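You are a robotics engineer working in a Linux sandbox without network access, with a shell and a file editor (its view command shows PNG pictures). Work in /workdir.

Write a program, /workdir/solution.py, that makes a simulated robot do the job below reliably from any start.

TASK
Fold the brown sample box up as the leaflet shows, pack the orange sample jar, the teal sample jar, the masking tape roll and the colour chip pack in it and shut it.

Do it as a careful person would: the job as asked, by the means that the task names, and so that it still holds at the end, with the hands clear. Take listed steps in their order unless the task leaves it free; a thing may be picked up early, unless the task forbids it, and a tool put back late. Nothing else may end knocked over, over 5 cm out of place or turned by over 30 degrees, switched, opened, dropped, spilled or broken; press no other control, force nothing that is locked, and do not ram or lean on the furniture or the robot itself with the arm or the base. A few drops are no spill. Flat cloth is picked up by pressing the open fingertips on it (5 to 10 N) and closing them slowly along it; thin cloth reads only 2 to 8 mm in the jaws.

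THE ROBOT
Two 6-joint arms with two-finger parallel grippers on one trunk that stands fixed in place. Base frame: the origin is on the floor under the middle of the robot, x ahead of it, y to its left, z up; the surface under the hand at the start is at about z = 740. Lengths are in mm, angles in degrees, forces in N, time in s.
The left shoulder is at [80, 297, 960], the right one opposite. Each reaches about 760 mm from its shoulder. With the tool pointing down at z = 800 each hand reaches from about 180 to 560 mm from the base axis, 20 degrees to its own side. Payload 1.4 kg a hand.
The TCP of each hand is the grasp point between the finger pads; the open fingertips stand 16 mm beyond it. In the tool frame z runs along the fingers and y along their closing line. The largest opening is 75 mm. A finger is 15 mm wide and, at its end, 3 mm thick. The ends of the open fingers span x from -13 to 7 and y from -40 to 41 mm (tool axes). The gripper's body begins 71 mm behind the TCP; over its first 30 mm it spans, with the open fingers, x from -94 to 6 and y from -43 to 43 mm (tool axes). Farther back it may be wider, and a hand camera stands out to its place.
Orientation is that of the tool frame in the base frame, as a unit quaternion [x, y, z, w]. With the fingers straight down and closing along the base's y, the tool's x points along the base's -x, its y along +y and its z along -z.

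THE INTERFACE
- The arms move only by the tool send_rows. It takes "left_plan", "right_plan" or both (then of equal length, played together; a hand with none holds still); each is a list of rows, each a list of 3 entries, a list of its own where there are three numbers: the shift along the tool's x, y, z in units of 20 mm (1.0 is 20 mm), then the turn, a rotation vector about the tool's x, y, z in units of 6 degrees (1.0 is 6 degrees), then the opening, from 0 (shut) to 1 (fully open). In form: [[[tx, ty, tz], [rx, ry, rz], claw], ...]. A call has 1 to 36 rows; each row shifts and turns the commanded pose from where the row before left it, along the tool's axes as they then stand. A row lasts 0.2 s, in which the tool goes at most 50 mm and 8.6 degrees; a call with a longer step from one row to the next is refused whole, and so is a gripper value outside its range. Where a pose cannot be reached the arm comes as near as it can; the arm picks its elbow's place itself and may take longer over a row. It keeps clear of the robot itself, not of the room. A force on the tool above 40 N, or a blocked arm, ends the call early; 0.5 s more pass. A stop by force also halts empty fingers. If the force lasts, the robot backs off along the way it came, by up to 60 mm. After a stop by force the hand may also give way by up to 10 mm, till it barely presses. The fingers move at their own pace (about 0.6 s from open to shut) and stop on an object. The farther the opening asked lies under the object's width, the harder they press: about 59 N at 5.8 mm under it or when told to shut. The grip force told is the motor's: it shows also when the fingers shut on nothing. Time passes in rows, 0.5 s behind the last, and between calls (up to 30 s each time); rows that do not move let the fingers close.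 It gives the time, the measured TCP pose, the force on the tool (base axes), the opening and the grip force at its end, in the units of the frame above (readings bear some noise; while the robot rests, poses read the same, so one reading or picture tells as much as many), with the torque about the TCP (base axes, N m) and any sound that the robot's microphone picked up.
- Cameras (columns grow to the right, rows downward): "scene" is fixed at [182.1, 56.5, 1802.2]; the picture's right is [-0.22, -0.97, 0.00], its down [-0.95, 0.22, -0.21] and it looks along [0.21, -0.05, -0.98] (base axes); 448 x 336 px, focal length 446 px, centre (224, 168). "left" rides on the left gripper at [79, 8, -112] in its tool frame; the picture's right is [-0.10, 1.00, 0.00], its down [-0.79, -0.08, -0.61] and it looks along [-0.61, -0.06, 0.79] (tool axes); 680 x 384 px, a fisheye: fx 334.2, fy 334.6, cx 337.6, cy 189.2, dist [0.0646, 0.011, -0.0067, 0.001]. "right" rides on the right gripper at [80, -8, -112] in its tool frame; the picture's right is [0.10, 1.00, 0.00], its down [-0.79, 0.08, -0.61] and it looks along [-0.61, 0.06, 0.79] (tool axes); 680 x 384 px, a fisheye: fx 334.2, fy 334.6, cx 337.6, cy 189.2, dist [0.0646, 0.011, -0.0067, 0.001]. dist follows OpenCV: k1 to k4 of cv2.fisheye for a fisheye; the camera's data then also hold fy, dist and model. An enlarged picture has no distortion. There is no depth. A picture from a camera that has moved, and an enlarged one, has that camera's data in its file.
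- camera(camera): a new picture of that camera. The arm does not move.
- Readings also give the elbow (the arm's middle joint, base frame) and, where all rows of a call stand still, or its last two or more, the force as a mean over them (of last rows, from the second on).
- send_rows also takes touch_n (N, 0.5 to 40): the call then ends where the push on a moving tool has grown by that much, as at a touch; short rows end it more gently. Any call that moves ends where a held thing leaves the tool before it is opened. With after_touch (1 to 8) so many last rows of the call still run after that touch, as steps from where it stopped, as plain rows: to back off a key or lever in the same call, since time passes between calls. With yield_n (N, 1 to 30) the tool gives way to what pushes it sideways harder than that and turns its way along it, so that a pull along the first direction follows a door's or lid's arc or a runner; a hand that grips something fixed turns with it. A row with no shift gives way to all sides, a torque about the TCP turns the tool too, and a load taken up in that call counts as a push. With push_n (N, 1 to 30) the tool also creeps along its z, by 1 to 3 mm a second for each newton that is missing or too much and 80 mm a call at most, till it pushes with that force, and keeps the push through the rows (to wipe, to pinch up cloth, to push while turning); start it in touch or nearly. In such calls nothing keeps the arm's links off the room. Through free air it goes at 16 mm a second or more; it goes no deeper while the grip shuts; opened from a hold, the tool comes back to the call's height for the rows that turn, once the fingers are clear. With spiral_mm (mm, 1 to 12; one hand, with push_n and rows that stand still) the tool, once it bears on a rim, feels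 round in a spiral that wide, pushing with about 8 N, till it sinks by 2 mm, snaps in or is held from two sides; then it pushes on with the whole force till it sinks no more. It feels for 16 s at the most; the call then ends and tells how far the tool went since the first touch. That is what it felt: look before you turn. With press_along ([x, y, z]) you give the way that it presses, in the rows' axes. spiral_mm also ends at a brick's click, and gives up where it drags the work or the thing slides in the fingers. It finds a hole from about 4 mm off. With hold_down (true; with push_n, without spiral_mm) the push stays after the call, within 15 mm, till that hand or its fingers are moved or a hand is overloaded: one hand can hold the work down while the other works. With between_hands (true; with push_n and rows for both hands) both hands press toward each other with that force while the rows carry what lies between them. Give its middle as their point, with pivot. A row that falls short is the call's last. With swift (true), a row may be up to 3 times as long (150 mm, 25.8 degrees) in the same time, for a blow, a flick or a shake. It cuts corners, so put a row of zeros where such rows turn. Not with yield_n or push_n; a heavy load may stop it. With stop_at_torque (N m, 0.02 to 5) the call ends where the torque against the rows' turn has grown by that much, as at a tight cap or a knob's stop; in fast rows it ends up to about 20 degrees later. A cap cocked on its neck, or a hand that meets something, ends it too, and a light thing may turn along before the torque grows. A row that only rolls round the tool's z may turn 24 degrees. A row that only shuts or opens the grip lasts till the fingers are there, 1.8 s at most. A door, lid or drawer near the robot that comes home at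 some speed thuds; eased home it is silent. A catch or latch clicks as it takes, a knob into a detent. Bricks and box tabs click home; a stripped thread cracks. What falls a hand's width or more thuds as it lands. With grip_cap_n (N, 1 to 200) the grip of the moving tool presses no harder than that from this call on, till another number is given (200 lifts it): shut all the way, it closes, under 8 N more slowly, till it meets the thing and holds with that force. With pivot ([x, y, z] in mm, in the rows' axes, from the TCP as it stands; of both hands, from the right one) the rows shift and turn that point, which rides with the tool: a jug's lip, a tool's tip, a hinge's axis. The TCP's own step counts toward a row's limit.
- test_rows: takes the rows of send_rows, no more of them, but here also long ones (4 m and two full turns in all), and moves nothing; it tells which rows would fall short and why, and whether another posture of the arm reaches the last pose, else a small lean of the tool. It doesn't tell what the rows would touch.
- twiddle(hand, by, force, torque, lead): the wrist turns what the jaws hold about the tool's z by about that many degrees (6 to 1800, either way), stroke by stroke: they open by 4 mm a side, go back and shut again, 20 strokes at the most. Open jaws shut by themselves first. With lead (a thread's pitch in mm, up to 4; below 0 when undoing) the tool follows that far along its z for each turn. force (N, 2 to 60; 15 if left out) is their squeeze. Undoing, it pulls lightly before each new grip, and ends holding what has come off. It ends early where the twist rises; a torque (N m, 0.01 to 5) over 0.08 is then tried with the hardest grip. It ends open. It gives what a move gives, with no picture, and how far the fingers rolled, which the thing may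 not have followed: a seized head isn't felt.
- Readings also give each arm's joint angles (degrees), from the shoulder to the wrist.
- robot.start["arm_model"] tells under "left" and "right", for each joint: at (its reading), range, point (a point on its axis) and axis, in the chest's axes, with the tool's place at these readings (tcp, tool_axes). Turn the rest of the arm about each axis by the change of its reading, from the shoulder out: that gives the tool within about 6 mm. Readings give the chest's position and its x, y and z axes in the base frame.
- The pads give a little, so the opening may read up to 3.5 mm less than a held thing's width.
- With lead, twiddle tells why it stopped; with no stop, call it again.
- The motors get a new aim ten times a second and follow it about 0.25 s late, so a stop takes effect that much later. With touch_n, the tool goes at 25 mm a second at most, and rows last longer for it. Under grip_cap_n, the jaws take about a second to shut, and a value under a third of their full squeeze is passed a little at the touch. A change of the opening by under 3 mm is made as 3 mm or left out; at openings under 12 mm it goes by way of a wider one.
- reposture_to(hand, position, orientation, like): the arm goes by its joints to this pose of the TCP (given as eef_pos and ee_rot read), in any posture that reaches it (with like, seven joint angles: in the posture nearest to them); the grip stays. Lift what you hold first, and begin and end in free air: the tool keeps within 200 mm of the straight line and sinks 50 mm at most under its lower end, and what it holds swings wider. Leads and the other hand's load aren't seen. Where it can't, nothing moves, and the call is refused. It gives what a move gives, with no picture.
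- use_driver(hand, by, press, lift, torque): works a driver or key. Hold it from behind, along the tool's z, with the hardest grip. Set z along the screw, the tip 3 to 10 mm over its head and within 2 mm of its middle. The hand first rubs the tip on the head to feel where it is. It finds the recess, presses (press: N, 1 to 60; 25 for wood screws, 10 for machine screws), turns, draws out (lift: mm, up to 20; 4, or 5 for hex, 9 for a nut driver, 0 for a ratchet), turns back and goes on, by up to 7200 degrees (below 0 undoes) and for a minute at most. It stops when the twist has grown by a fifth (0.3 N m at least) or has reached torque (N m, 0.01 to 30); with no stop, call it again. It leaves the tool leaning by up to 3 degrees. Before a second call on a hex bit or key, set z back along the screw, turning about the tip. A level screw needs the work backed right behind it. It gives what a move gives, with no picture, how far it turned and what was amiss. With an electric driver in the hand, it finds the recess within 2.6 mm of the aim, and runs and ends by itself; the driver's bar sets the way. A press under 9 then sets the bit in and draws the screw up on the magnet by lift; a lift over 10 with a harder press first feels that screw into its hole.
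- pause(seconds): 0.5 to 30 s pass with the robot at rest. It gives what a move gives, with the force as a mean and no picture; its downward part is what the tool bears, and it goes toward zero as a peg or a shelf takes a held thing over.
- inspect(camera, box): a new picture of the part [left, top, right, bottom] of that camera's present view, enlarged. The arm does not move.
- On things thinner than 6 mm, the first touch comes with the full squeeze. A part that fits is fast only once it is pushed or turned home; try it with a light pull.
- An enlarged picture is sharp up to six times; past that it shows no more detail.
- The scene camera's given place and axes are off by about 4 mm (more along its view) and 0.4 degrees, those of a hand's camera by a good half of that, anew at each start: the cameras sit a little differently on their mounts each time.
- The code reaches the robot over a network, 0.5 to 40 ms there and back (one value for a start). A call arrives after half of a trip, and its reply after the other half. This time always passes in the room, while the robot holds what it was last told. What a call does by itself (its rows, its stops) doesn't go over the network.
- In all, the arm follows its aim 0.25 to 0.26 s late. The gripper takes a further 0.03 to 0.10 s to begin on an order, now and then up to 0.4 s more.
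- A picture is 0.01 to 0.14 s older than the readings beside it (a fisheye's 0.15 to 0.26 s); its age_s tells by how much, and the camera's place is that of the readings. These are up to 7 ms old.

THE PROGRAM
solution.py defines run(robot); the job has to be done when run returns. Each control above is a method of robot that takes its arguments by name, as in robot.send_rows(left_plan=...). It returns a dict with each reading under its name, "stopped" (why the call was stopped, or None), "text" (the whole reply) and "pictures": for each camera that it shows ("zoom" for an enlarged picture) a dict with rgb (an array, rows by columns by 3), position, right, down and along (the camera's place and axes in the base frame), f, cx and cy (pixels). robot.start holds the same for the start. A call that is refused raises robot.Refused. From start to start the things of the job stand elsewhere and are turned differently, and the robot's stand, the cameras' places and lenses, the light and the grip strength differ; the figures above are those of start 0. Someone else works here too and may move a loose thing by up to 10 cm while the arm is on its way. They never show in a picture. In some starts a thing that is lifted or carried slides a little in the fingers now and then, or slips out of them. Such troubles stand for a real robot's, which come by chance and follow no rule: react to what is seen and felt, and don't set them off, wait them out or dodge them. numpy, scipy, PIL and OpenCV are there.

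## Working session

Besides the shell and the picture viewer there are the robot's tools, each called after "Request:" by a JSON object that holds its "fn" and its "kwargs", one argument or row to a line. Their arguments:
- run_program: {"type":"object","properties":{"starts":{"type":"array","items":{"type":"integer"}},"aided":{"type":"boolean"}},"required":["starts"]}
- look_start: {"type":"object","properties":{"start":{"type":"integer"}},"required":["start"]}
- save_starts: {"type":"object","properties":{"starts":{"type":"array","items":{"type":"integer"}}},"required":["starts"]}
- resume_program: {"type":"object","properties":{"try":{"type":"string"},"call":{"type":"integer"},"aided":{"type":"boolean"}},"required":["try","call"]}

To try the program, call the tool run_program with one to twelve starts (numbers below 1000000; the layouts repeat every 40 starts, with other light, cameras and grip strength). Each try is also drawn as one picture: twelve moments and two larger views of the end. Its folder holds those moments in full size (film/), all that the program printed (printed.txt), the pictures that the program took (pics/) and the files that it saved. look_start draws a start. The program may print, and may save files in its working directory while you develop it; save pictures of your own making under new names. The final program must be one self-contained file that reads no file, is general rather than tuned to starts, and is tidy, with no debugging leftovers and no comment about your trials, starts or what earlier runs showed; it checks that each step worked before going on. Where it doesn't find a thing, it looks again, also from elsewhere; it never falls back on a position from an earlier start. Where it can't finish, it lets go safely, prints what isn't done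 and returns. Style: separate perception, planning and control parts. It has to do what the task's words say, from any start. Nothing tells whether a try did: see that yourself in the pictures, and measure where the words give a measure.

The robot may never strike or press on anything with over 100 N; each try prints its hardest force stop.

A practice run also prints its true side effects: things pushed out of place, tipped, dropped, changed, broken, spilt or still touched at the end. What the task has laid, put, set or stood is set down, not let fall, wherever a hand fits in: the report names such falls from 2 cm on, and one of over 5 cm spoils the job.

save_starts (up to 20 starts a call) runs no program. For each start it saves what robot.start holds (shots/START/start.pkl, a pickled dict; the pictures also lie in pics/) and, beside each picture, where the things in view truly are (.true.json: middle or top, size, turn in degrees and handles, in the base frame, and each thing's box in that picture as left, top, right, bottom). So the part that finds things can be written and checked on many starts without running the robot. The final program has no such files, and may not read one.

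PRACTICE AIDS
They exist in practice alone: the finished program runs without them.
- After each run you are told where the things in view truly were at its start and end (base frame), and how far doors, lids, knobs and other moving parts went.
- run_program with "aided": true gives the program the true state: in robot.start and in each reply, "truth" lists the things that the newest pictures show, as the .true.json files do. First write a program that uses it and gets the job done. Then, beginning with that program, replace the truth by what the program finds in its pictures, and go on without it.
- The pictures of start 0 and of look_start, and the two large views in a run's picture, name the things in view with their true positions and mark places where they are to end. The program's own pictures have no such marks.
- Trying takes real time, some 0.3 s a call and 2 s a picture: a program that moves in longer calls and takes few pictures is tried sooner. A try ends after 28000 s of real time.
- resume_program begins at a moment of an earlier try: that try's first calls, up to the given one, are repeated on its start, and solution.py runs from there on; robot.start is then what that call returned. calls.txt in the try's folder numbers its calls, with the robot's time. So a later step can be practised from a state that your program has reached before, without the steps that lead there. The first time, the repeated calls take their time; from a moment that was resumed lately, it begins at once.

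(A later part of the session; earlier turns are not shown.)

View /workdir/tmp/b.png

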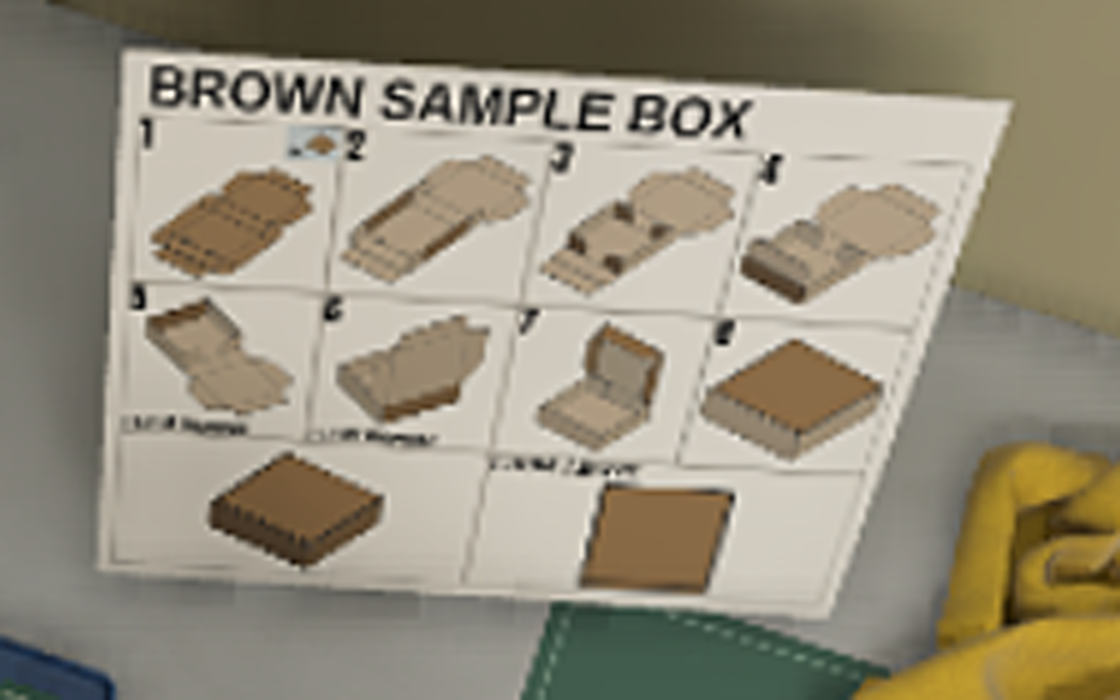

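```bash
cd /workdir && sed -n 1,215p fin/e_planning.py
```

```text
# ---------------------------------------------------------------- planning: the hand's way through the room

PARK = {'left': pose([270, 450, 1000], rot(Y, -15) @ DOWN), 'right': pose([250, -520, 1020], rot(Y, -15) @ DOWN)}


def outward(hand, point):
    """Level direction from an arm's shoulder to a point."""
    return unit([point[0] - 60, point[1] - 300 * SIDE[hand], 0])


def leant(hand, T, lean):
    """The pose with its fingers pointing farther away from the shoulder, their tips kept."""
    tip = apply(T, [0, 0, TIP])
    return about(tip, np.cross(outward(hand, tip), Z), lean) @ T


def eased(hand, T):
    """The pose, leant as far as reaching it takes."""
    return next((leant(hand, T, lean) for lean in range(0, 50, 2) if solve_arm(hand, leant(hand, T, lean))[1] > 2), T)


def route(arm, box, T, jaws):
    """A move through free air to a pose, high enough to pass the box."""
    hand, A = arm.hand, arm.goal.T
    for clear in (90, 140, 190, 240, 290):
        up, over = (eased(hand, pose([*P[:2, 3], max(P[2, 3], TABLE + TIP + clear)], P[:3, :3])) for P in (A, T))
        first, last = joints(hand, up), joints(hand, over)
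        across = []
        for s in np.linspace(0, 1, int(abs(last - first).max() / 8) + 3)[1:]:
            across.append(chain(hand, (1 - s) * first + s * last))
            across[-1][2, 3] = max(across[-1][2, 3], (1 - s) * up[2, 3] + s * over[2, 3])
        if box.clearance(np.array([hand_points(P, OPEN) for P in across])) > 12:
            break
    steps = [Step(up, dwell=int(up[2, 3] > A[2, 3] + 5))] + [Step(P, jaws) for P in across]
    steps[-1].dwell = 1
    return Move(*steps, Step(eased(hand, T), dwell=1), stride=35, turn=8)


class Plan:
    """Moves of one hand that begin in free air, and some kept for later.

    `touches` are the panels that it is meant to meet, `outcome` the angles at which it should leave creases.
    `feet` are points of the box, other than those pressed, that need the table under them.
    """

    def __init__(self, hand, box, moves, touches=(), cost=0.0, outcome=(), things=(), later=(), feet=()):
        self.hand, self.moves, self.later, self.cost, self.feet = hand, moves, later, cost, feet
        self.steps = [step for move in (*moves, *later) for step in move.steps]
        self.poses = np.array([step.T for step in self.steps])
        self.box, self.touches, self.outcome, self.things = box, touches, dict(outcome), things

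    def swept(self):
        """Points on the hand all along the moves."""
        points, width = [], OPEN
        for move in self.moves:
            for step in move.steps:
                width = width if step.jaws is None else step.jaws
                points.append(hand_points(step.T, width))
            width = width if move.jaws is None else move.jaws
        return np.concatenate(points)

    def shortfall(self):
        """How much nearer than is safe the hand comes to other panels and things."""
        return max(0, 3 - self.box.clearance(self.swept, self.touches), *(3 - thing.clearance(self.swept) for thing in self.things))

    def footprint(self):
        """Points round the part of the table that the hand comes down to."""
        low = np.r_[self.swept[self.swept[:, 2] < TABLE + 15], [self.box.at(0, 0)]]
        return low[np.unique([np.argmax(low @ [cos(way), sin(way), 0]) for way in range(0, 360, 45)])]

    def shift(self, D):
        self.box = self.box.changed(D @ self.box.B)
        for step in self.steps:
            step.T = D @ step.T

    def room(self, offset, shifts=np.eye(4)):
        """Room that the arm has along the plan, also if the box stood shifted. Where it presses, it aims well beyond."""
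        aims = self.poses.copy()
        for aim, step, q in zip(aims, self.steps, joints(self.hand, self.poses)):
            if np.linalg.norm(step.wrench[:3]) > 6:
                aim[:] = step.T @ inv(chain(self.hand, q)) @ chain(self.hand, q - offset + 1.15 * give(self.hand, q, step.wrench))
        shifts = shifts[..., None, :, :]
        return np.minimum(room(self.hand, shifts @ self.poses, offset), (body_clearance(shifts @ aims) - 8) / 2).min(-1)

    def rating(self, offset, shifts=np.eye(4)):
        free = self.room(offset, shifts)
        return np.where(free > 0, np.minimum(free, 12), 3 * free - 20) - self.cost - 2 * self.shortfall


def look_pose(arm, box, target, turn, heights):
    """A pose in which a hand's camera sees a point between the fingers, or None if there is none with that turn."""
    hand, mount, (yaw, pitch, roll) = arm.hand, arm.calibration.mount, turn
    for height, lean in itertools.product(heights, (0, 12, 24, 36, -12)):
        R = rot(Z, bearing(*outward(hand, target)[:2])) @ rot(Y, -lean) @ rot(Z, yaw) @ DOWN @ rot(X, roll) @ rot(Y, pitch)
        ray, eye = R @ [-sin(27), 0, cos(27)], R @ (mount[:3, 3] - TIP * Z)
        T = tip_pose(target - eye + ray * (TABLE + height + eye[2] - target[2]) / min(ray[2], -0.3), R)
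        if arm.room(T) > 6 and (T @ mount)[0, 3] > PLATFORM and box.clearance(hand_points(T, OPEN)) > 25:
            return T
    return None


def plan_looks(arm, box, other, loose=(), turns=None, heights=(100, 160, 220)):
    """Poses from which a hand's camera measures the box well, best first."""
    hand, view, prior = arm.hand, copy.copy(arm.view), foreknowledge(loose, ADRIFT if turns else LEVEL)
    poses = box.poses()
    middle = lambda name: apply(poses[name], [*np.mean(PANELS[name][3], 0), 0])
    targets = [middle(name) for name in ('base', 'back', loose[0] if loose else 'front')]
    weights = np.array([1, 1, 1, 3, 3, 3] + [0.5 * (name in loose) for name in HINGES])
    found = []
    for target, turn in itertools.product(targets, turns or itertools.product((-90, -45, 0, 45, 90), (-20, 0, 22), (0,))):
        T = look_pose(arm, box, target, turn, heights)
        if T is None or gap(T, other.goal.T)[0] < 260:
            continue
        view.T = T @ arm.calibration.mount
        J = Marks(view, box, every=3).jacobian()
        doubt = np.sqrt(weights @ np.diag(np.linalg.inv(2 * J.T @ J + prior)))
        found.append((doubt + 0.001 * abs(joints(hand, T) - joints(hand, arm.goal.T)).max(), T))
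    return [T for _, T in sorted(found, key=lambda entry: entry[0])]


def rate_places(box, table, tasks, arms, shifts):
    """How well the arms could do all of some tasks, each a list of plans, if the box were shifted in given ways."""
    rating = np.full(len(shifts), 12.0)
    for plans in tasks:
        low = moved(plans[0].footprint(), shifts)
        contacts = [step.contact for step in plans[0].steps if step.contact is not None and step.wrench[2] < -5]
        pressed = moved(np.array([box.at(0, 0), *contacts, *plans[0].feet]), shifts)
        trespass = np.max([table.edge + 20 - pressed[..., 0].min(1), 12 - abs(low[..., 0].min(1) - table.edge),
                           table.trespass(low), 45 - table.from_cloth(low).min(1)], 0).clip(0)
        rating = np.minimum(rating, np.max([plan.rating(arms[plan.hand].calibration.offset, shifts) for plan in plans], 0) - trespass / 2)
    return rating


def choose_place(box, table, now, soon, arms, turnable):
    """A better place for the box if the tasks to be done now call for one, with an eye to those that come soon."""
    def trespass(shifts):
        corners = box.corners()
        low = corners[corners[:, 2] < TABLE + 45]
        return np.max([table.edge + 3 - moved(corners[:4], shifts)[..., 0].min(1), table.right + 10 - moved(corners, shifts)[..., 1].min(1),
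                       table.trespass(moved(np.r_[low, (low + np.roll(low, 1, 0)) / 2], shifts))], 0).clip(0)

    now, stay = [list(plans) for plans in now], np.eye(4)[None]
    present = (rate_places(box, table, now, arms, stay) - trespass(stay) / 2)[0]
    if present > 7:
        return None
    turns = np.arange(-30, 31, 5) if turnable else box.place[2:]
    places = np.array(list(itertools.product(np.arange(300, 540, 10), np.arange(-340, -40, 10), turns)))
    shifts = np.array([box_pose(*place) for place in places]) @ inv(box.B)
    outside = trespass(shifts)
    places, shifts, outside = (column[outside < outside.min() + 10] for column in (places, shifts, outside))
    rating = rate_places(box, table, now, arms, shifts) - outside / 2
    outlook = rate_places(box, table, [list(plans) for plans in soon], arms, shifts).clip(-30, 9)
    change = abs(places - box.place)
    best = np.argmax(rating + 0.3 * outlook - change @ [0.01, 0.01, 0.03])
    return box_pose(*places[best]) if rating[best] > present + 3 and np.any(change[best] > [5, 5, 2]) else None


def plan_drag(box, B, hand='right'):
    """Both fingertips press on the blank and slide it over the table; that cannot turn it."""
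    shift, press = B[:3, 3] - box.B[:3, 3], 14
    slide = 0.62 * press * shift / (np.linalg.norm(shift) + 3)
    spots = ((0, 0), (-25, -25), (-25, 25)) if hand == 'right' else ((0, -10), (0, 40), (0, 110), (0, 165))
    for spot, yaw, lean in itertools.product(spots, (0, 90, 180, -90), (0, 20)):
        point = box.at(*spot, CARD / 2)
        R = box.B[:3, :3] @ rot(Z, yaw) @ DOWN
        R = max((R @ rot(Y, way * lean) for way in (1, -1)), key=lambda R: R[:, 2] @ outward(hand, point))
        first, last = tip_pose(point, R), tip_pose(point + shift, R)
        pushed = lambda T, force, dwell=0: Step(T, None, force - press * Z, apply(T, TIP * Z), dwell=dwell)
        yield Plan(hand, box, [
            Move(Step(pose(65 * Z) @ first, 60)),
            Move(pose(4 * Z) @ first, settle=2),
            Move(pushed(first, 0), lead=0),
            Move(pushed(first, slide), pushed(last, slide, 2), stride=12),
            Move(pushed(last, 0), last, pose(65 * Z) @ last)], list(PANELS), cost=lean / 5 + max(spot[1] - 25, 0) / 30)


def plan_lift_cloth(box, spot):
    """Pinches up a cloth that lies on the blank. The later moves lay it down again, a little farther from the blank."""
    for yaw, lean in itertools.product((0, 25, -25), (0, 12, 24, 32, 40)):
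        T = leant('right', tip_pose(spot, rot(Z, yaw + bearing(*outward('right', spot)[:2])) @ DOWN), lean)
        above = lambda height, aside=0: pose(height * Z + aside * box.B[:3, 0]) @ T
        yield Plan('right', box, [
            Move(Step(above(80), 50)), Move(above(6), stride=15, settle=2),
            Move(Step(T, None, -6 * Z, spot), lead=0, jaws=0, grip=GENTLE), Move(T, above(70), stride=12)],
            list(PANELS), lean / 6 + abs(yaw) / 25,
            later=[Move(above(50, 35), above(15, 35), stride=12, jaws=50), Move(above(90, 35), stride=15)])


def grasp_pose(box, name, point, camera, lean=0):
    """Hand that comes down the face of a standing panel to take it between the pads."""
    P = box.poses()[name]
    normal = P[:3, 2]
    return tip_pose(apply(P, [*point, 0]), axes(-Z + normal * normal[2], camera * np.cross(Z, normal)) @ rot(Y, lean))


def plan_carry(box, B, sides=('near', 'far'), tilt=88):
    """Takes a standing side between the pads, which keep it from leaning in, and slides and turns the box by it."""
    for side, v, camera, lean in itertools.product(sides, (0, -30, 35), (1, -1), (0, 15, -15)):
        if box.angles[side] > 60:
            T = grasp_pose(box.changed(**{side: min(box.angles[side], tilt)}), side, (124 if side == 'far' else -124, v), camera, lean)
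            way = [blend(box.B, B, s) @ inv(box.B) @ T for s in (0.25, 0.5, 0.75, 1)]
            yield Plan('right', box, [
                Move(Step(T @ pose(-45 * Z), 36)), Move(T, settle=2, jaws=0),
                Move(*way, stride=12, turn=3, settle=2), Move(way[-1], lead=0, jaws=36), Move(way[-1] @ pose(-45 * Z))],
                branch(side), abs(lean) / 5 + abs(v) / 30)


def plan_spread(box, side):
    return plan_carry(box, box.B, [side], 85)
```

```bash
cd /workdir && sed -n 310,345p fin/e_planning.py; sed -n 430,500p fin/e_planning.py; sed -n 590,680p fin/e_planning.py
```

```text
def plan_overfold(box, name, held):
    """One fingertip pins the parent while the other pushes the standing panel over toward it."""
    press = 24
    for (cut, cost), roll in itertools.product(sections(box, name), (41, 36, 30)):
        a = min(58, cut.length + 8, 70 - cut.edge(box.angles[name])[0])
        pin, radius = cut.spot(a), a * sin(roll) / sin(135 - roll)

        def touch(angle):
            d = cut.on_panel(angle, radius, 1) - pin
            return bearing(-d @ cut.n, d[2]), np.linalg.norm(d)

        def rolled(w):
            """No farther than keeps the outer fingertip on the panel."""
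            return min(roll, np.degrees(np.arccos((a * a + w * w - (cut.length - 7) ** 2) / (2 * a * w))))

        last = touch(135)[1] - 3
        moves = [
            Move(Step(cut.stand(a, 3, OPEN, cut.length + 8), OPEN)),
            Move(cut.stand(a, 3, OPEN, 3), stride=15, settle=1.5),
            Move(Step(cut.stand(a, 3, OPEN), None, -press * Z, pin), lead=0),
            Move(*(Step(cut.stand(a, r, OPEN), None, -press * Z + 7 * r / roll * cut.n, pin, cut.k * 4 * r)
                   for r in np.linspace(3, rolled(OPEN), 4)[1:]), turn=4, lead=0.7),
            Move(*(Step(cut.stand(a, rolled(w), w - 2), w, -press * Z + 9 * cut.n, pin, cut.k * 150)
                   for w in np.linspace(OPEN, last, int((OPEN - last) / 3.5) + 1)[1:]))]
        for r, w in (touch(angle) for angle in np.linspace(135, held, 3)[1:]):
            moves.append(Move(Step(cut.stand(a, r, w), w - 3, -(press + 4) * Z + 9 * cut.n, cut.spot(radius + 5), dwell=2), turn=2))
        moves[-1].wait = 10
        moves.append(Move(*(Step(cut.stand(a, r, w), w, -press * Z, pin) for r, w in ((roll, last + 4), (30, 52), (25, 62), (18, OPEN))),
                          Step(cut.stand(a, 5, OPEN), OPEN, -10 * Z, pin), cut.stand(a, 3, OPEN, 5), cut.stand(a, 3, OPEN, 70)))
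        yield Plan('right', box, moves, branch(name) + lineage(name)[1:2], cost + (41 - roll) / 2, sprung_back(box, name, held))


def plan_ear(box, name, held):
    """Clamps an ear from above and twists it round its crease, then sets its side upright again."""
    side, start, press = PANELS[name][0], box.angles[name], 7
    su, sv = np.sign(np.mean(PANELS[name][3], 0))
        R = box.B[:3, :3] @ rot(X, roll) @ rot(Y, -pitch) @ rot(Z, -90) @ DOWN
        T, aside = tip_pose(ridge, R), tip_pose(box.at(85, -45, 100), R)
        ease, *presses = (Move(Step(T, 0, -force * Z, ridge), lead=0) for force in (10, 32, 35, 37))
        yield Plan('right', box, [Move(Step(aside, 0)), Move(pose(35 * Z) @ T), Move(pose(4 * Z) @ T, settle=1), ease],
                   branch('front') + ['far', *EARS[:2]], abs(roll - 14) / 8 + pitch / 4, later=[ease, *presses, Move(T, pose(35 * Z) @ T, aside)])


# ---------------------------------------------------------------- planning: the lid

AJAR = 27
SHUT = {'back': 88, 'lid': 93, 'flap': 86}
LID_SWINGS = [{'back': back, 'lid': lid, 'flap': 60} for back, lid in ((45, 10), (50, 30), (50, 50), (65, 55), (75, 65), (85, 75))]


def plan_hold(box):
    """The left hand clamps the front wall and keeps the box on the table."""
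    for along, pitch in ((-52, 33), (-58, 27), (-40, 38)):
        cut = Section(box, 'front', along, -1, pitch)
        T = cut.hand(cut.spot(3.4, 25), 0, 0)
        yield Plan('left', box, [Move(Step(T @ pose(-45 * Z), 40)), Move(T, settle=1.5, jaws=0),
                                 Move(Step(T, 0, -16 * Z), lead=0)], branch('front') + list(EARS[:2]), abs(pitch - 33) / 3)


def plan_lift_lid(box):
    """Takes the tuck flap between the pads and swings the back wall up by it, pulling so that the lid stays straight."""
    hinge = box.crease('back')[0]
    for camera, lean, top in itertools.product((1, -1), (0, 10, -10, 20, -20), (72, 66)):
        T = grasp_pose(box, 'flap', (-10, -326), camera, lean)

        def swung(angle, pull=3.5):
            P = box.carried('flap', T, back=angle, lid=box.angles['lid'] * (1 - angle / top / 2))
            return Step(P, None, pull * unit(P[:3, 3] - hinge))

        rest = rest_angle(top) - 5
        yield Plan('right', box, [
            Move(Step(T @ pose(-40 * Z), 36)), Move(T, settle=1.5, jaws=0),
            Move(*map(swung, np.linspace(box.angles['back'], top, 12)[1:]), wait=10),
            Move(*map(swung, np.linspace(top, rest, 5)[1:], (3, 2, 1, 0)), jaws=36), Move(swung(rest, 0).T @ pose(-40 * Z))],
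            branch('back'), abs(lean) / 10 + (72 - top) / 3, {'back': rest - 7})


def plan_push_lid(box):
    """The shut right hand pushes the lid from behind, ever nearer to its crease, till the back wall stands against the ears."""
    def behind(total, force=0, radius=None, off=0):
        P = box.changed(back=min(total, 90), lid=max(total - 90, 0)).poses()['lid']
        tip = apply(P, [0, -139.3 - (radius or np.interp(total, (50, 80), (135, 100))), -3.5 - off])
        tilt = np.interp(total, (70, 90, 110), (55, 50, 40))
        return Step(tip_pose(tip, box.B[:3, :3] @ rot(X, tilt) @ rot(Y, -pitch) @ DOWN), 0, force * P[:3, 2], tip)

    start = box.angles['back'] + box.angles['lid']
    for pitch in (20, 10, 30):
        yield Plan('right', box, [
            Move(behind(start - 3, 0, 215, 12)),
            Move(behind(start - 3, 0, 175, 4), behind(start), stride=15),
            Move(*(behind(total, 2.5) for total in np.linspace(start, 104, 7)[1:]), stride=15, wait=10),
            Move(*map(behind, (90, 70, 50)), behind(44, 0, 215, 12), stride=15)],
            branch('back'), abs(pitch - 20) / 5, {'back': 40})


def plan_backstop(box):
    """The left hand's lower fingertip stands on the table and its upper one keeps the box from sliding."""
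    for pitch in (20, 10, 30):
        cut = Section(box, 'front', 0, -1, pitch)
        foot = cut.spot(-50, -CARD)
        T = cut.hand(foot, -45, -60)
        yield Plan('left', box, [
            Move(Step(pose(40 * Z - 25 * cut.n) @ T, 60)), Move(pose(3 * Z) @ T, stride=12, settle=1.5),
            Move(Step(T, 60, -14 * Z, foot), lead=0)], branch('front'), abs(pitch - 20) / 5)


def corner(box, pitch, opening, push=1.0, back=0):
        T = grip_pose(thing.placed(box.B @ pose([*thing.spot, CARD / 2], rot(Z, turn))), pitch)
        yield Plan(hand, box, set_down(thing, T), ['base'], grip_cost(hand, pitch), things=others)


# ---------------------------------------------------------------- planning: what the arms will have to reach

def forecast_walls(box):
    up = box.changed(near=89, far=89)
    if box.angles['far'] < 60:
        return [plan_crease(box, 'far'), plan_stand(box.changed(far=18), 'far', 148)]
    return [plan_overfold(up.changed(near=78), 'near', 148), plan_crease(up, 'inner'), *forecast_ears(up)]


def forecast_ears(box):
    tasks = [plan_ear(box, ear, 146) for ear in EARS if box.angles[ear] < 80]
    return [plan_raise_front(box), *tasks] if box.angles['front'] < 80 else tasks


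def forecast_front(box):
    return [plan_pin(box), plan_roll_over(box.changed(front=50)), plan_lock(box.changed(**DOUBLED))]


def forecast_wings(box):
    up = box.changed(**{'near wing': 88, 'far wing': 88})
    tasks = [plan_crease(up, 'flap'), plan_stand(up.changed(flap=18), 'flap', 100)]
    if box.angles['far wing'] < 80:
        tasks.append(plan_stand(box.changed(**{'far wing': 18}), 'far wing', 149))
    if box.angles['near wing'] < 80:
        tasks += [plan_crease(box, 'near wing'), plan_overfold(up.changed(**{'near wing': 78}), 'near wing', 149)]
    return tasks


def forecast_lid(box):
    if box.angles['back'] < 20:
        return [plan_hold(box), plan_lift_lid(box), plan_push_lid(box.changed(back=25))]
    return [plan_hold(box), plan_push_lid(box)]


def forecast_closing(box):
    return [plan_backstop(box), plan_lower_lid(box), plan_wedge(box)]
```

```bash
cd /workdir
cat fin/b_model.py; cat fin/a_geometry.py | sed -n 1,220p
```

```text
# ---------------------------------------------------------------- model of the box
# The blank's frame: u across it, v toward the front wall, z = 0 in the middle of the card.
# Parts on the side of negative u, toward the robot, are called near.

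CARD = 3.0


def mirrored(half):
    return half + [(-u, v) for u, v in half[::-1]]


def build_panels():
    """name -> (parent, point on the crease, crease axis, outline)."""
    panels = {
        'base': (None, None, None, mirrored([(91.5, -86.6), (91.5, 86.6)])),
        'front': ('base', (0, 86.6), X, mirrored([(91.5, 86.6), (93.3, 93), (93.3, 139.6)])),
        'top': ('front', (0, 139.6), X, mirrored([(89.3, 139.6), (89.0, 146.4)])),
        'inner': ('top', (0, 146.4), X, mirrored([(89.0, 146.4), (86.2, 198.2)])),
        'back': ('base', (0, -86.6), -X, mirrored([(91.8, -139.3), (91.8, -86.6)])),
        'lid': ('back', (0, -139.3), -X, mirrored([(88, -302.5), (88, -139.3)])),
        'flap': ('lid', (0, -302.5), -X, mirrored([(70.8, -348.2), (82.5, -302.5)])),
    }
    side = [(91.5, -84), (145, -84), (145, 84), (91.5, 84)]
    wing = [(87.1, -296.3), (132.2, -279.3), (132.2, -197), (124, -179.7), (114.8, -164.3), (105.8, -154.5),
            (96.7, -148.3), (87.1, -146.7)]
    ear = [(95.2, 83.3), (143.3, 83.3), (143.3, 123.5), (133.4, 143.6), (95.2, 143.6)]
    for name, s in (('far', 1), ('near', -1)):
        panels[name] = ('base', (91.5 * s, 0), -s * Y, [(s * u, v) for u, v in side][::s])
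        panels[name + ' wing'] = ('lid', (87.1 * s, 0), -s * Y, [(s * u, v) for u, v in wing][::s])
        for end, t in (('front', 1), ('back', -1)):
            panels[f'{name} {end} ear'] = (name, (0, 83.3 * t), t * X, [(s * u, t * v) for u, v in ear][::s * t])
    return panels


def panel_planes(outline):
    """Outward normals and offsets of the planes that bound a panel."""
    corners = np.c_[outline, np.zeros(len(outline))]
    normals = unit(np.cross(np.roll(corners, -1, 0) - corners, Z))
    return np.r_[normals, [Z, -Z]], np.r_[(normals * corners).sum(1), CARD / 2, CARD / 2]


PANELS = build_panels()
HINGES = list(PANELS)[1:]
EARS = ('near front ear', 'far front ear', 'near back ear', 'far back ear')
PLANES = {name: panel_planes(panel[3]) for name, panel in PANELS.items()}


def lineage(name):
    """A panel and all that carry it."""
    return [name] + lineage(PANELS[name][0]) if name else []


def branch(name):
    """A panel and all that it carries."""
    return [other for other in PANELS if name in lineage(other)]


def rest_angle(held):
    """Where a crease springs back to after it was held at an angle."""
    return 0.68 * (held - 16)


def box_pose(x, y, turn):
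    return pose([x, y, TABLE + CARD / 2], rot(Z, turn))


class Box:
    """Where the blank lies and how far each crease is folded. The inner wall's angle includes that of the narrow top.

    `swings` lists other angles that creases may have sprung to unseen; the hands keep clear of those too.
    """

    def __init__(self, B, angles=(), swings=()):
        self.B, self.angles, self.swings = B, {**dict.fromkeys(HINGES, 0.0), **dict(angles)}, swings

    def changed(self, B=None, swings=None, **angles):
        return Box(self.B if B is None else B, {**self.angles, **angles}, self.swings if swings is None else swings)

    @property
    def place(self):
        return self.B[0, 3], self.B[1, 3], bearing(*self.B[:2, 0])

    def at(self, u, v, z=0.0):
        return apply(self.B, [u, v, z])

    def poses(self):
        poses, top = {'base': self.B}, max(0, 0.49 * (self.angles['inner'] - 20))
        angles = {**self.angles, 'top': top, 'inner': self.angles['inner'] - top}
        for name in HINGES:
            parent, point, axis, _ = PANELS[name]
            poses[name] = poses[parent] @ about(np.array([*point, 0.0]), axis, angles[name])
        return poses

    def crease(self, name, along=0.0):
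        parent, point, axis, _ = PANELS[name]
        P = self.poses()[parent]
        return apply(P, np.array([*point, 0.0]) + along * np.abs(axis)), P[:3, :3] @ axis

    def carried(self, name, T, **angles):
        """Where a pose that rides on a panel goes when creases turn to new angles."""
        return self.changed(**angles).poses()[name] @ inv(self.poses()[name]) @ T

    def corners(self):
        return np.concatenate([apply(P, np.c_[PANELS[name][3], np.zeros(len(PANELS[name][3]))])
                               for name, P in self.poses().items()])

    @property
    def opening(self):
        """By how many degrees the lid is raised from lying on the walls."""
        return 180 - self.angles['back'] - self.angles['lid']

    def covers(self, points):
        """Which points lie over the flat blank."""
        return np.array([self.clearance(point[None]) < 0 for point in np.c_[points, np.full(len(points), self.B[2, 3])]], bool)

    def clearance(self, points, skip=()):
        """About how far the nearest of some points is from the card."""
        nearest = min((self.changed(swings=(), **swing).clearance(points, skip) for swing in self.swings), default=np.inf)
        for name, P in self.poses().items():
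            if name not in skip:
                normals, offsets = PLANES[name]
                nearest = min(nearest, (apply(inv(P), points) @ normals.T - offsets).max(-1).min())
        return nearest


class Thing:
    """A thing to be packed: its size, its spot in the box, the paints of its top, and its pose once it has been seen."""

    def __init__(self, name, length, width, height, spot, pattern):
        self.name, self.length, self.width, self.height = name, length, width, height
        self.spot, self.pattern, self.T, self.fell = spot, pattern, None, False

    @property
    def round(self):
        return self.length == self.width

    def placed(self, T):
        other = copy.copy(self)
        other.T = T
        return other

    def clearance(self, points):
        a, b, z = np.moveaxis(apply(inv(self.T), points), -1, 0)
        aside = np.hypot(a, b) - self.width / 2 if self.round else np.maximum(abs(a) - self.length / 2, abs(b) - self.width / 2)
        return np.maximum(aside, z - self.height).min()

    def lies_in(self, box):
        """Whether it lies in the box, out of the way of the wings and the tuck flap."""
        T = inv(box.B) @ self.T
        half = self.width / 2 if self.round else abs(T[:2, :2]) @ [self.length / 2, self.width / 2]
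        return bool(np.all(T[:2, 3] - half > [-84, -82]) and np.all(T[:2, 3] + half < [84, 68]))


def things_to_pack():
    """A pattern lists paints with their weights and the rings (radii) or bars (middle, length, width) that they fill."""
    orange = [('orange', 1, (-1, 18.5)), ('orange', -1, (21, 27)), ('teal', -0.6, (21, 27))]
    teal = [('teal', 1, (-1, 18.5)), ('teal', -1, (21, 27)), ('teal', -0.6, (27, 35))]
    roll = [('cream', 1, (15, 25)), ('cream', -0.6, (-1, 11)), ('cream', -0.4, (29, 34))]
    bars = [part for paint, middle in (('teal', -23), ('yellow', -13), ('pink', -3))
            for part in ((paint, 0.36, (middle, 7, 25)), (paint, -0.6, (17, 28, 34)), (paint, -0.3, (-32, 4, 34)))]
    return [Thing('orange sample jar', 39, 39, 30, (10, -44), orange),
            Thing('teal sample jar', 39, 39, 30, (-48, -44), teal),
            Thing('masking tape roll', 53, 53, 19, (40, 26), roll),
            Thing('colour chip pack', 64, 36, 18, (-38, 24), bars)]
"""Folds a mailer box from its flat blank, packs four things from a tray into it and shuts it.

Lengths are in mm, angles in degrees, forces in N. The parts of this file: geometry, the model of
the box, perception, control of the arms, planning of hand poses, and the job itself.
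"""
import contextlib
import copy
import functools
import itertools
import re

import cv2
import numpy as np
from scipy import ndimage
from scipy.optimize import least_squares
from scipy.spatial import KDTree
from scipy.spatial.transform import Rotation


class Failure(Exception):
    """A step of the job could not be done."""


# ---------------------------------------------------------------- geometry

X, Y, Z = np.eye(3)
TABLE = 740.0
PLATFORM = 152.0
OPEN = 75.0
TIP = 16.0
SIDE = {'left': 1, 'right': -1}
LIMITS = np.array([[-148, 173], [-88, 118], [2, 175], [-88, 88], [2, 178], [-118, 118]], float)


def unit(v):
    v = np.asarray(v, float)
    return v / np.maximum(np.linalg.norm(v, axis=-1, keepdims=True), 1e-9)


def sin(degrees):
    return np.sin(np.radians(degrees))


def cos(degrees):
    return np.cos(np.radians(degrees))


def bearing(x, y):
    return np.degrees(np.arctan2(y, x))


def rot(axis, degrees):
    return cv2.Rodrigues(unit(axis) * np.radians(degrees))[0]


def rotvec(R):
    return np.degrees(Rotation.from_matrix(R).as_rotvec())


def pose(p=(0, 0, 0), R=None):
    T = np.eye(4)
    T[:3, 3] = p
    if R is not None:
        T[:3, :3] = R
    return T


def nudge(x):
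    """Pose from three shifts and a rotation vector."""
    return pose(x[:3], cv2.Rodrigues(np.radians(np.array(x[3:6], float)))[0])


def inv(T):
    return pose(-T[:3, :3].T @ T[:3, 3], T[:3, :3].T)


def apply(T, points):
    return np.asarray(points, float) @ T[:3, :3].T + T[:3, 3]


def moved(points, shifts):
    """The same points under each of several poses."""
    return points @ shifts[:, :3, :3].swapaxes(1, 2) + shifts[:, None, :3, 3]


def about(point, axis, degrees):
    R = rot(axis, degrees)
    return pose(point - R @ point, R)


def axes(z, x):
    """Tool orientation whose fingers point along z and whose camera side faces x."""
    z = unit(z)
    x = unit(np.asarray(x, float) - np.dot(x, z) * z)
    return np.column_stack([x, np.cross(z, x), z])


DOWN = axes(-Z, -X)


def tip_pose(tip, R, y=0.0):
    """Tool pose that puts a fingertip, y along the closing line from the middle, at a point."""
    return pose(np.asarray(tip, float) - R @ np.array([0, y, TIP]), R)


def blend(A, B, s):
    R = A[:3, :3] @ cv2.Rodrigues(np.radians(s * rotvec(A[:3, :3].T @ B[:3, :3])))[0]
    return pose((1 - s) * A[:3, 3] + s * B[:3, 3], R)


def gap(A, B):
    return np.linalg.norm(A[:3, 3] - B[:3, 3]), np.linalg.norm(rotvec(A[:3, :3].T @ B[:3, :3]))


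def solve_arm(hand, T):
    """Elbow-up joint angles for tool poses, and the length by which the arm could still stretch."""
    s = SIDE[hand]
    x, y, z, p = (np.moveaxis(T[..., :3, column], -1, 0) for column in range(4))
    w = p - 166.3 * z - 44 * x
    ahead, aside, up = w[0] - 60, w[1] - 300 * s, w[2] - 960
    yaw = np.arctan2(aside, ahead)
    radial = lambda v: np.cos(yaw) * v[0] + np.sin(yaw) * v[1]
    pitch = np.arctan2(radial(z), z[2]) % (2 * np.pi)
    swing = np.arccos(np.clip(s * (np.sin(yaw) * z[0] - np.cos(yaw) * z[1]), -1, 1))
    square = lambda v: np.cos(pitch) * radial(v) - np.sin(pitch) * v[2]
    roll = s * np.arctan2(square(y), square(x))
    r, h = np.hypot(ahead, aside) - 20 - 74 * np.sin(pitch), up - 74 * np.cos(pitch)
    a, b, crank = 264.0, np.hypot(60, 245), np.arctan2(60, 245)
    d = np.hypot(r, h)
    bend = np.arccos(np.clip((d * d - a * a - b * b) / (2 * a * b), -1, 1))
    shoulder = np.arctan2(r, h) - np.arctan2(b * np.sin(bend), a + b * np.cos(bend))
    elbow = bend + crank
    return np.degrees(np.stack([-s * yaw, shoulder, elbow, pitch - shoulder - elbow, swing, roll], -1)), a + b - d


def joints(hand, T):
    return solve_arm(hand, T)[0]


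def linkage(hand, q):
    """Tool pose for six joint angles, with a point on each joint's axis and that axis."""
    s = SIDE[hand]
    rest = np.array([[60, 300 * s, 960], [80, 300 * s, 960], [80, 300 * s, 1224], [20, 300 * s, 1469],
                     [20, 300 * s, 1543], [20, 300 * s, 1543]], float)
    T, points, directions = np.eye(4), [], []
    for point, axis, angle in zip(rest, (-s * Z, Y, Y, Y, -s * X, Y), q):
        points.append(apply(T, point))
        directions.append(T[:3, :3] @ axis)
        T = T @ about(point, axis, angle)
    return T @ pose([64, 133.7 * s, 1543], axes(-s * Y, X)), np.array(points), np.array(directions)


def chain(hand, q):
    return linkage(hand, q)[0]


def joint_torques(hand, q, wrench):
    """Torques (N m) with which the tool exerts a force (N) and a moment about the TCP (N mm)."""
    T, points, directions = linkage(hand, q)
    return ((np.cross(T[:3, 3] - points, wrench[:3]) + wrench[3:]) * directions).sum(1) / 1000


BALLS = np.array([[-15, 0, -13, 1], [87, 0, -121, 1], [-41, 0, -68, 1], [-44, 0, -166, 1.0]])
RADII = np.array([53, 27, 79, 36])


def body_clearance(T):
    """Distance of the hand, as balls round its fingers, camera, body and wrist, from the platform and the arms' columns."""
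    x, y, z = np.moveaxis(T[..., :3, :] @ BALLS.T, -2, 0)
    platform = np.hypot(np.maximum(x - PLATFORM, 0), np.maximum(z - 847, 0)) - RADII
    column = np.hypot(x - 84, abs(y) - 300) - RADII - 25
    return np.minimum(platform[..., :3].min(-1), column[..., 1::2].min(-1))


def room(hand, T, offset=0):
    """How far tool poses lie inside what the arm can do; negative where it cannot take them."""
    q, stretch = solve_arm(hand, T)
    free = np.minimum(q - offset - LIMITS[:, 0], LIMITS[:, 1] - q + offset).min(-1)
    return np.minimum(np.minimum(stretch, free), (body_clearance(T) - 8) / 2)


def hand_shape():
    """Points on one finger, with y from its pad, and on the hand's body and camera."""
    finger = [(x, y, TIP - s) for s in range(8, 81, 8) for y in (0, min(3 + 0.3 * s, 24))
              for x in np.linspace(np.interp(s, (0, 20, 40, 54, 64, 70), (-6, -23, -40, -58, -78, -98)), 7, 3 + s // 10)]
    block = lambda *spans: list(itertools.product(*(np.linspace(a, b, int((b - a) / 18) + 2) for a, b in spans)))
    body = block((-96, 6), (-43, 43), (-88, -66)) + block((-73, -15), (-29, 29), (-200, -100))
    return np.array(finger), np.array(body + block((72, 100), (-20, 20), (-138, -107)))


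FINGER, BODY = hand_shape()


def hand_points(T, width):
    finger = FINGER + [0, width / 2, 0]
    return apply(T, np.r_[finger, finger * [1, -1, 1], BODY])
```

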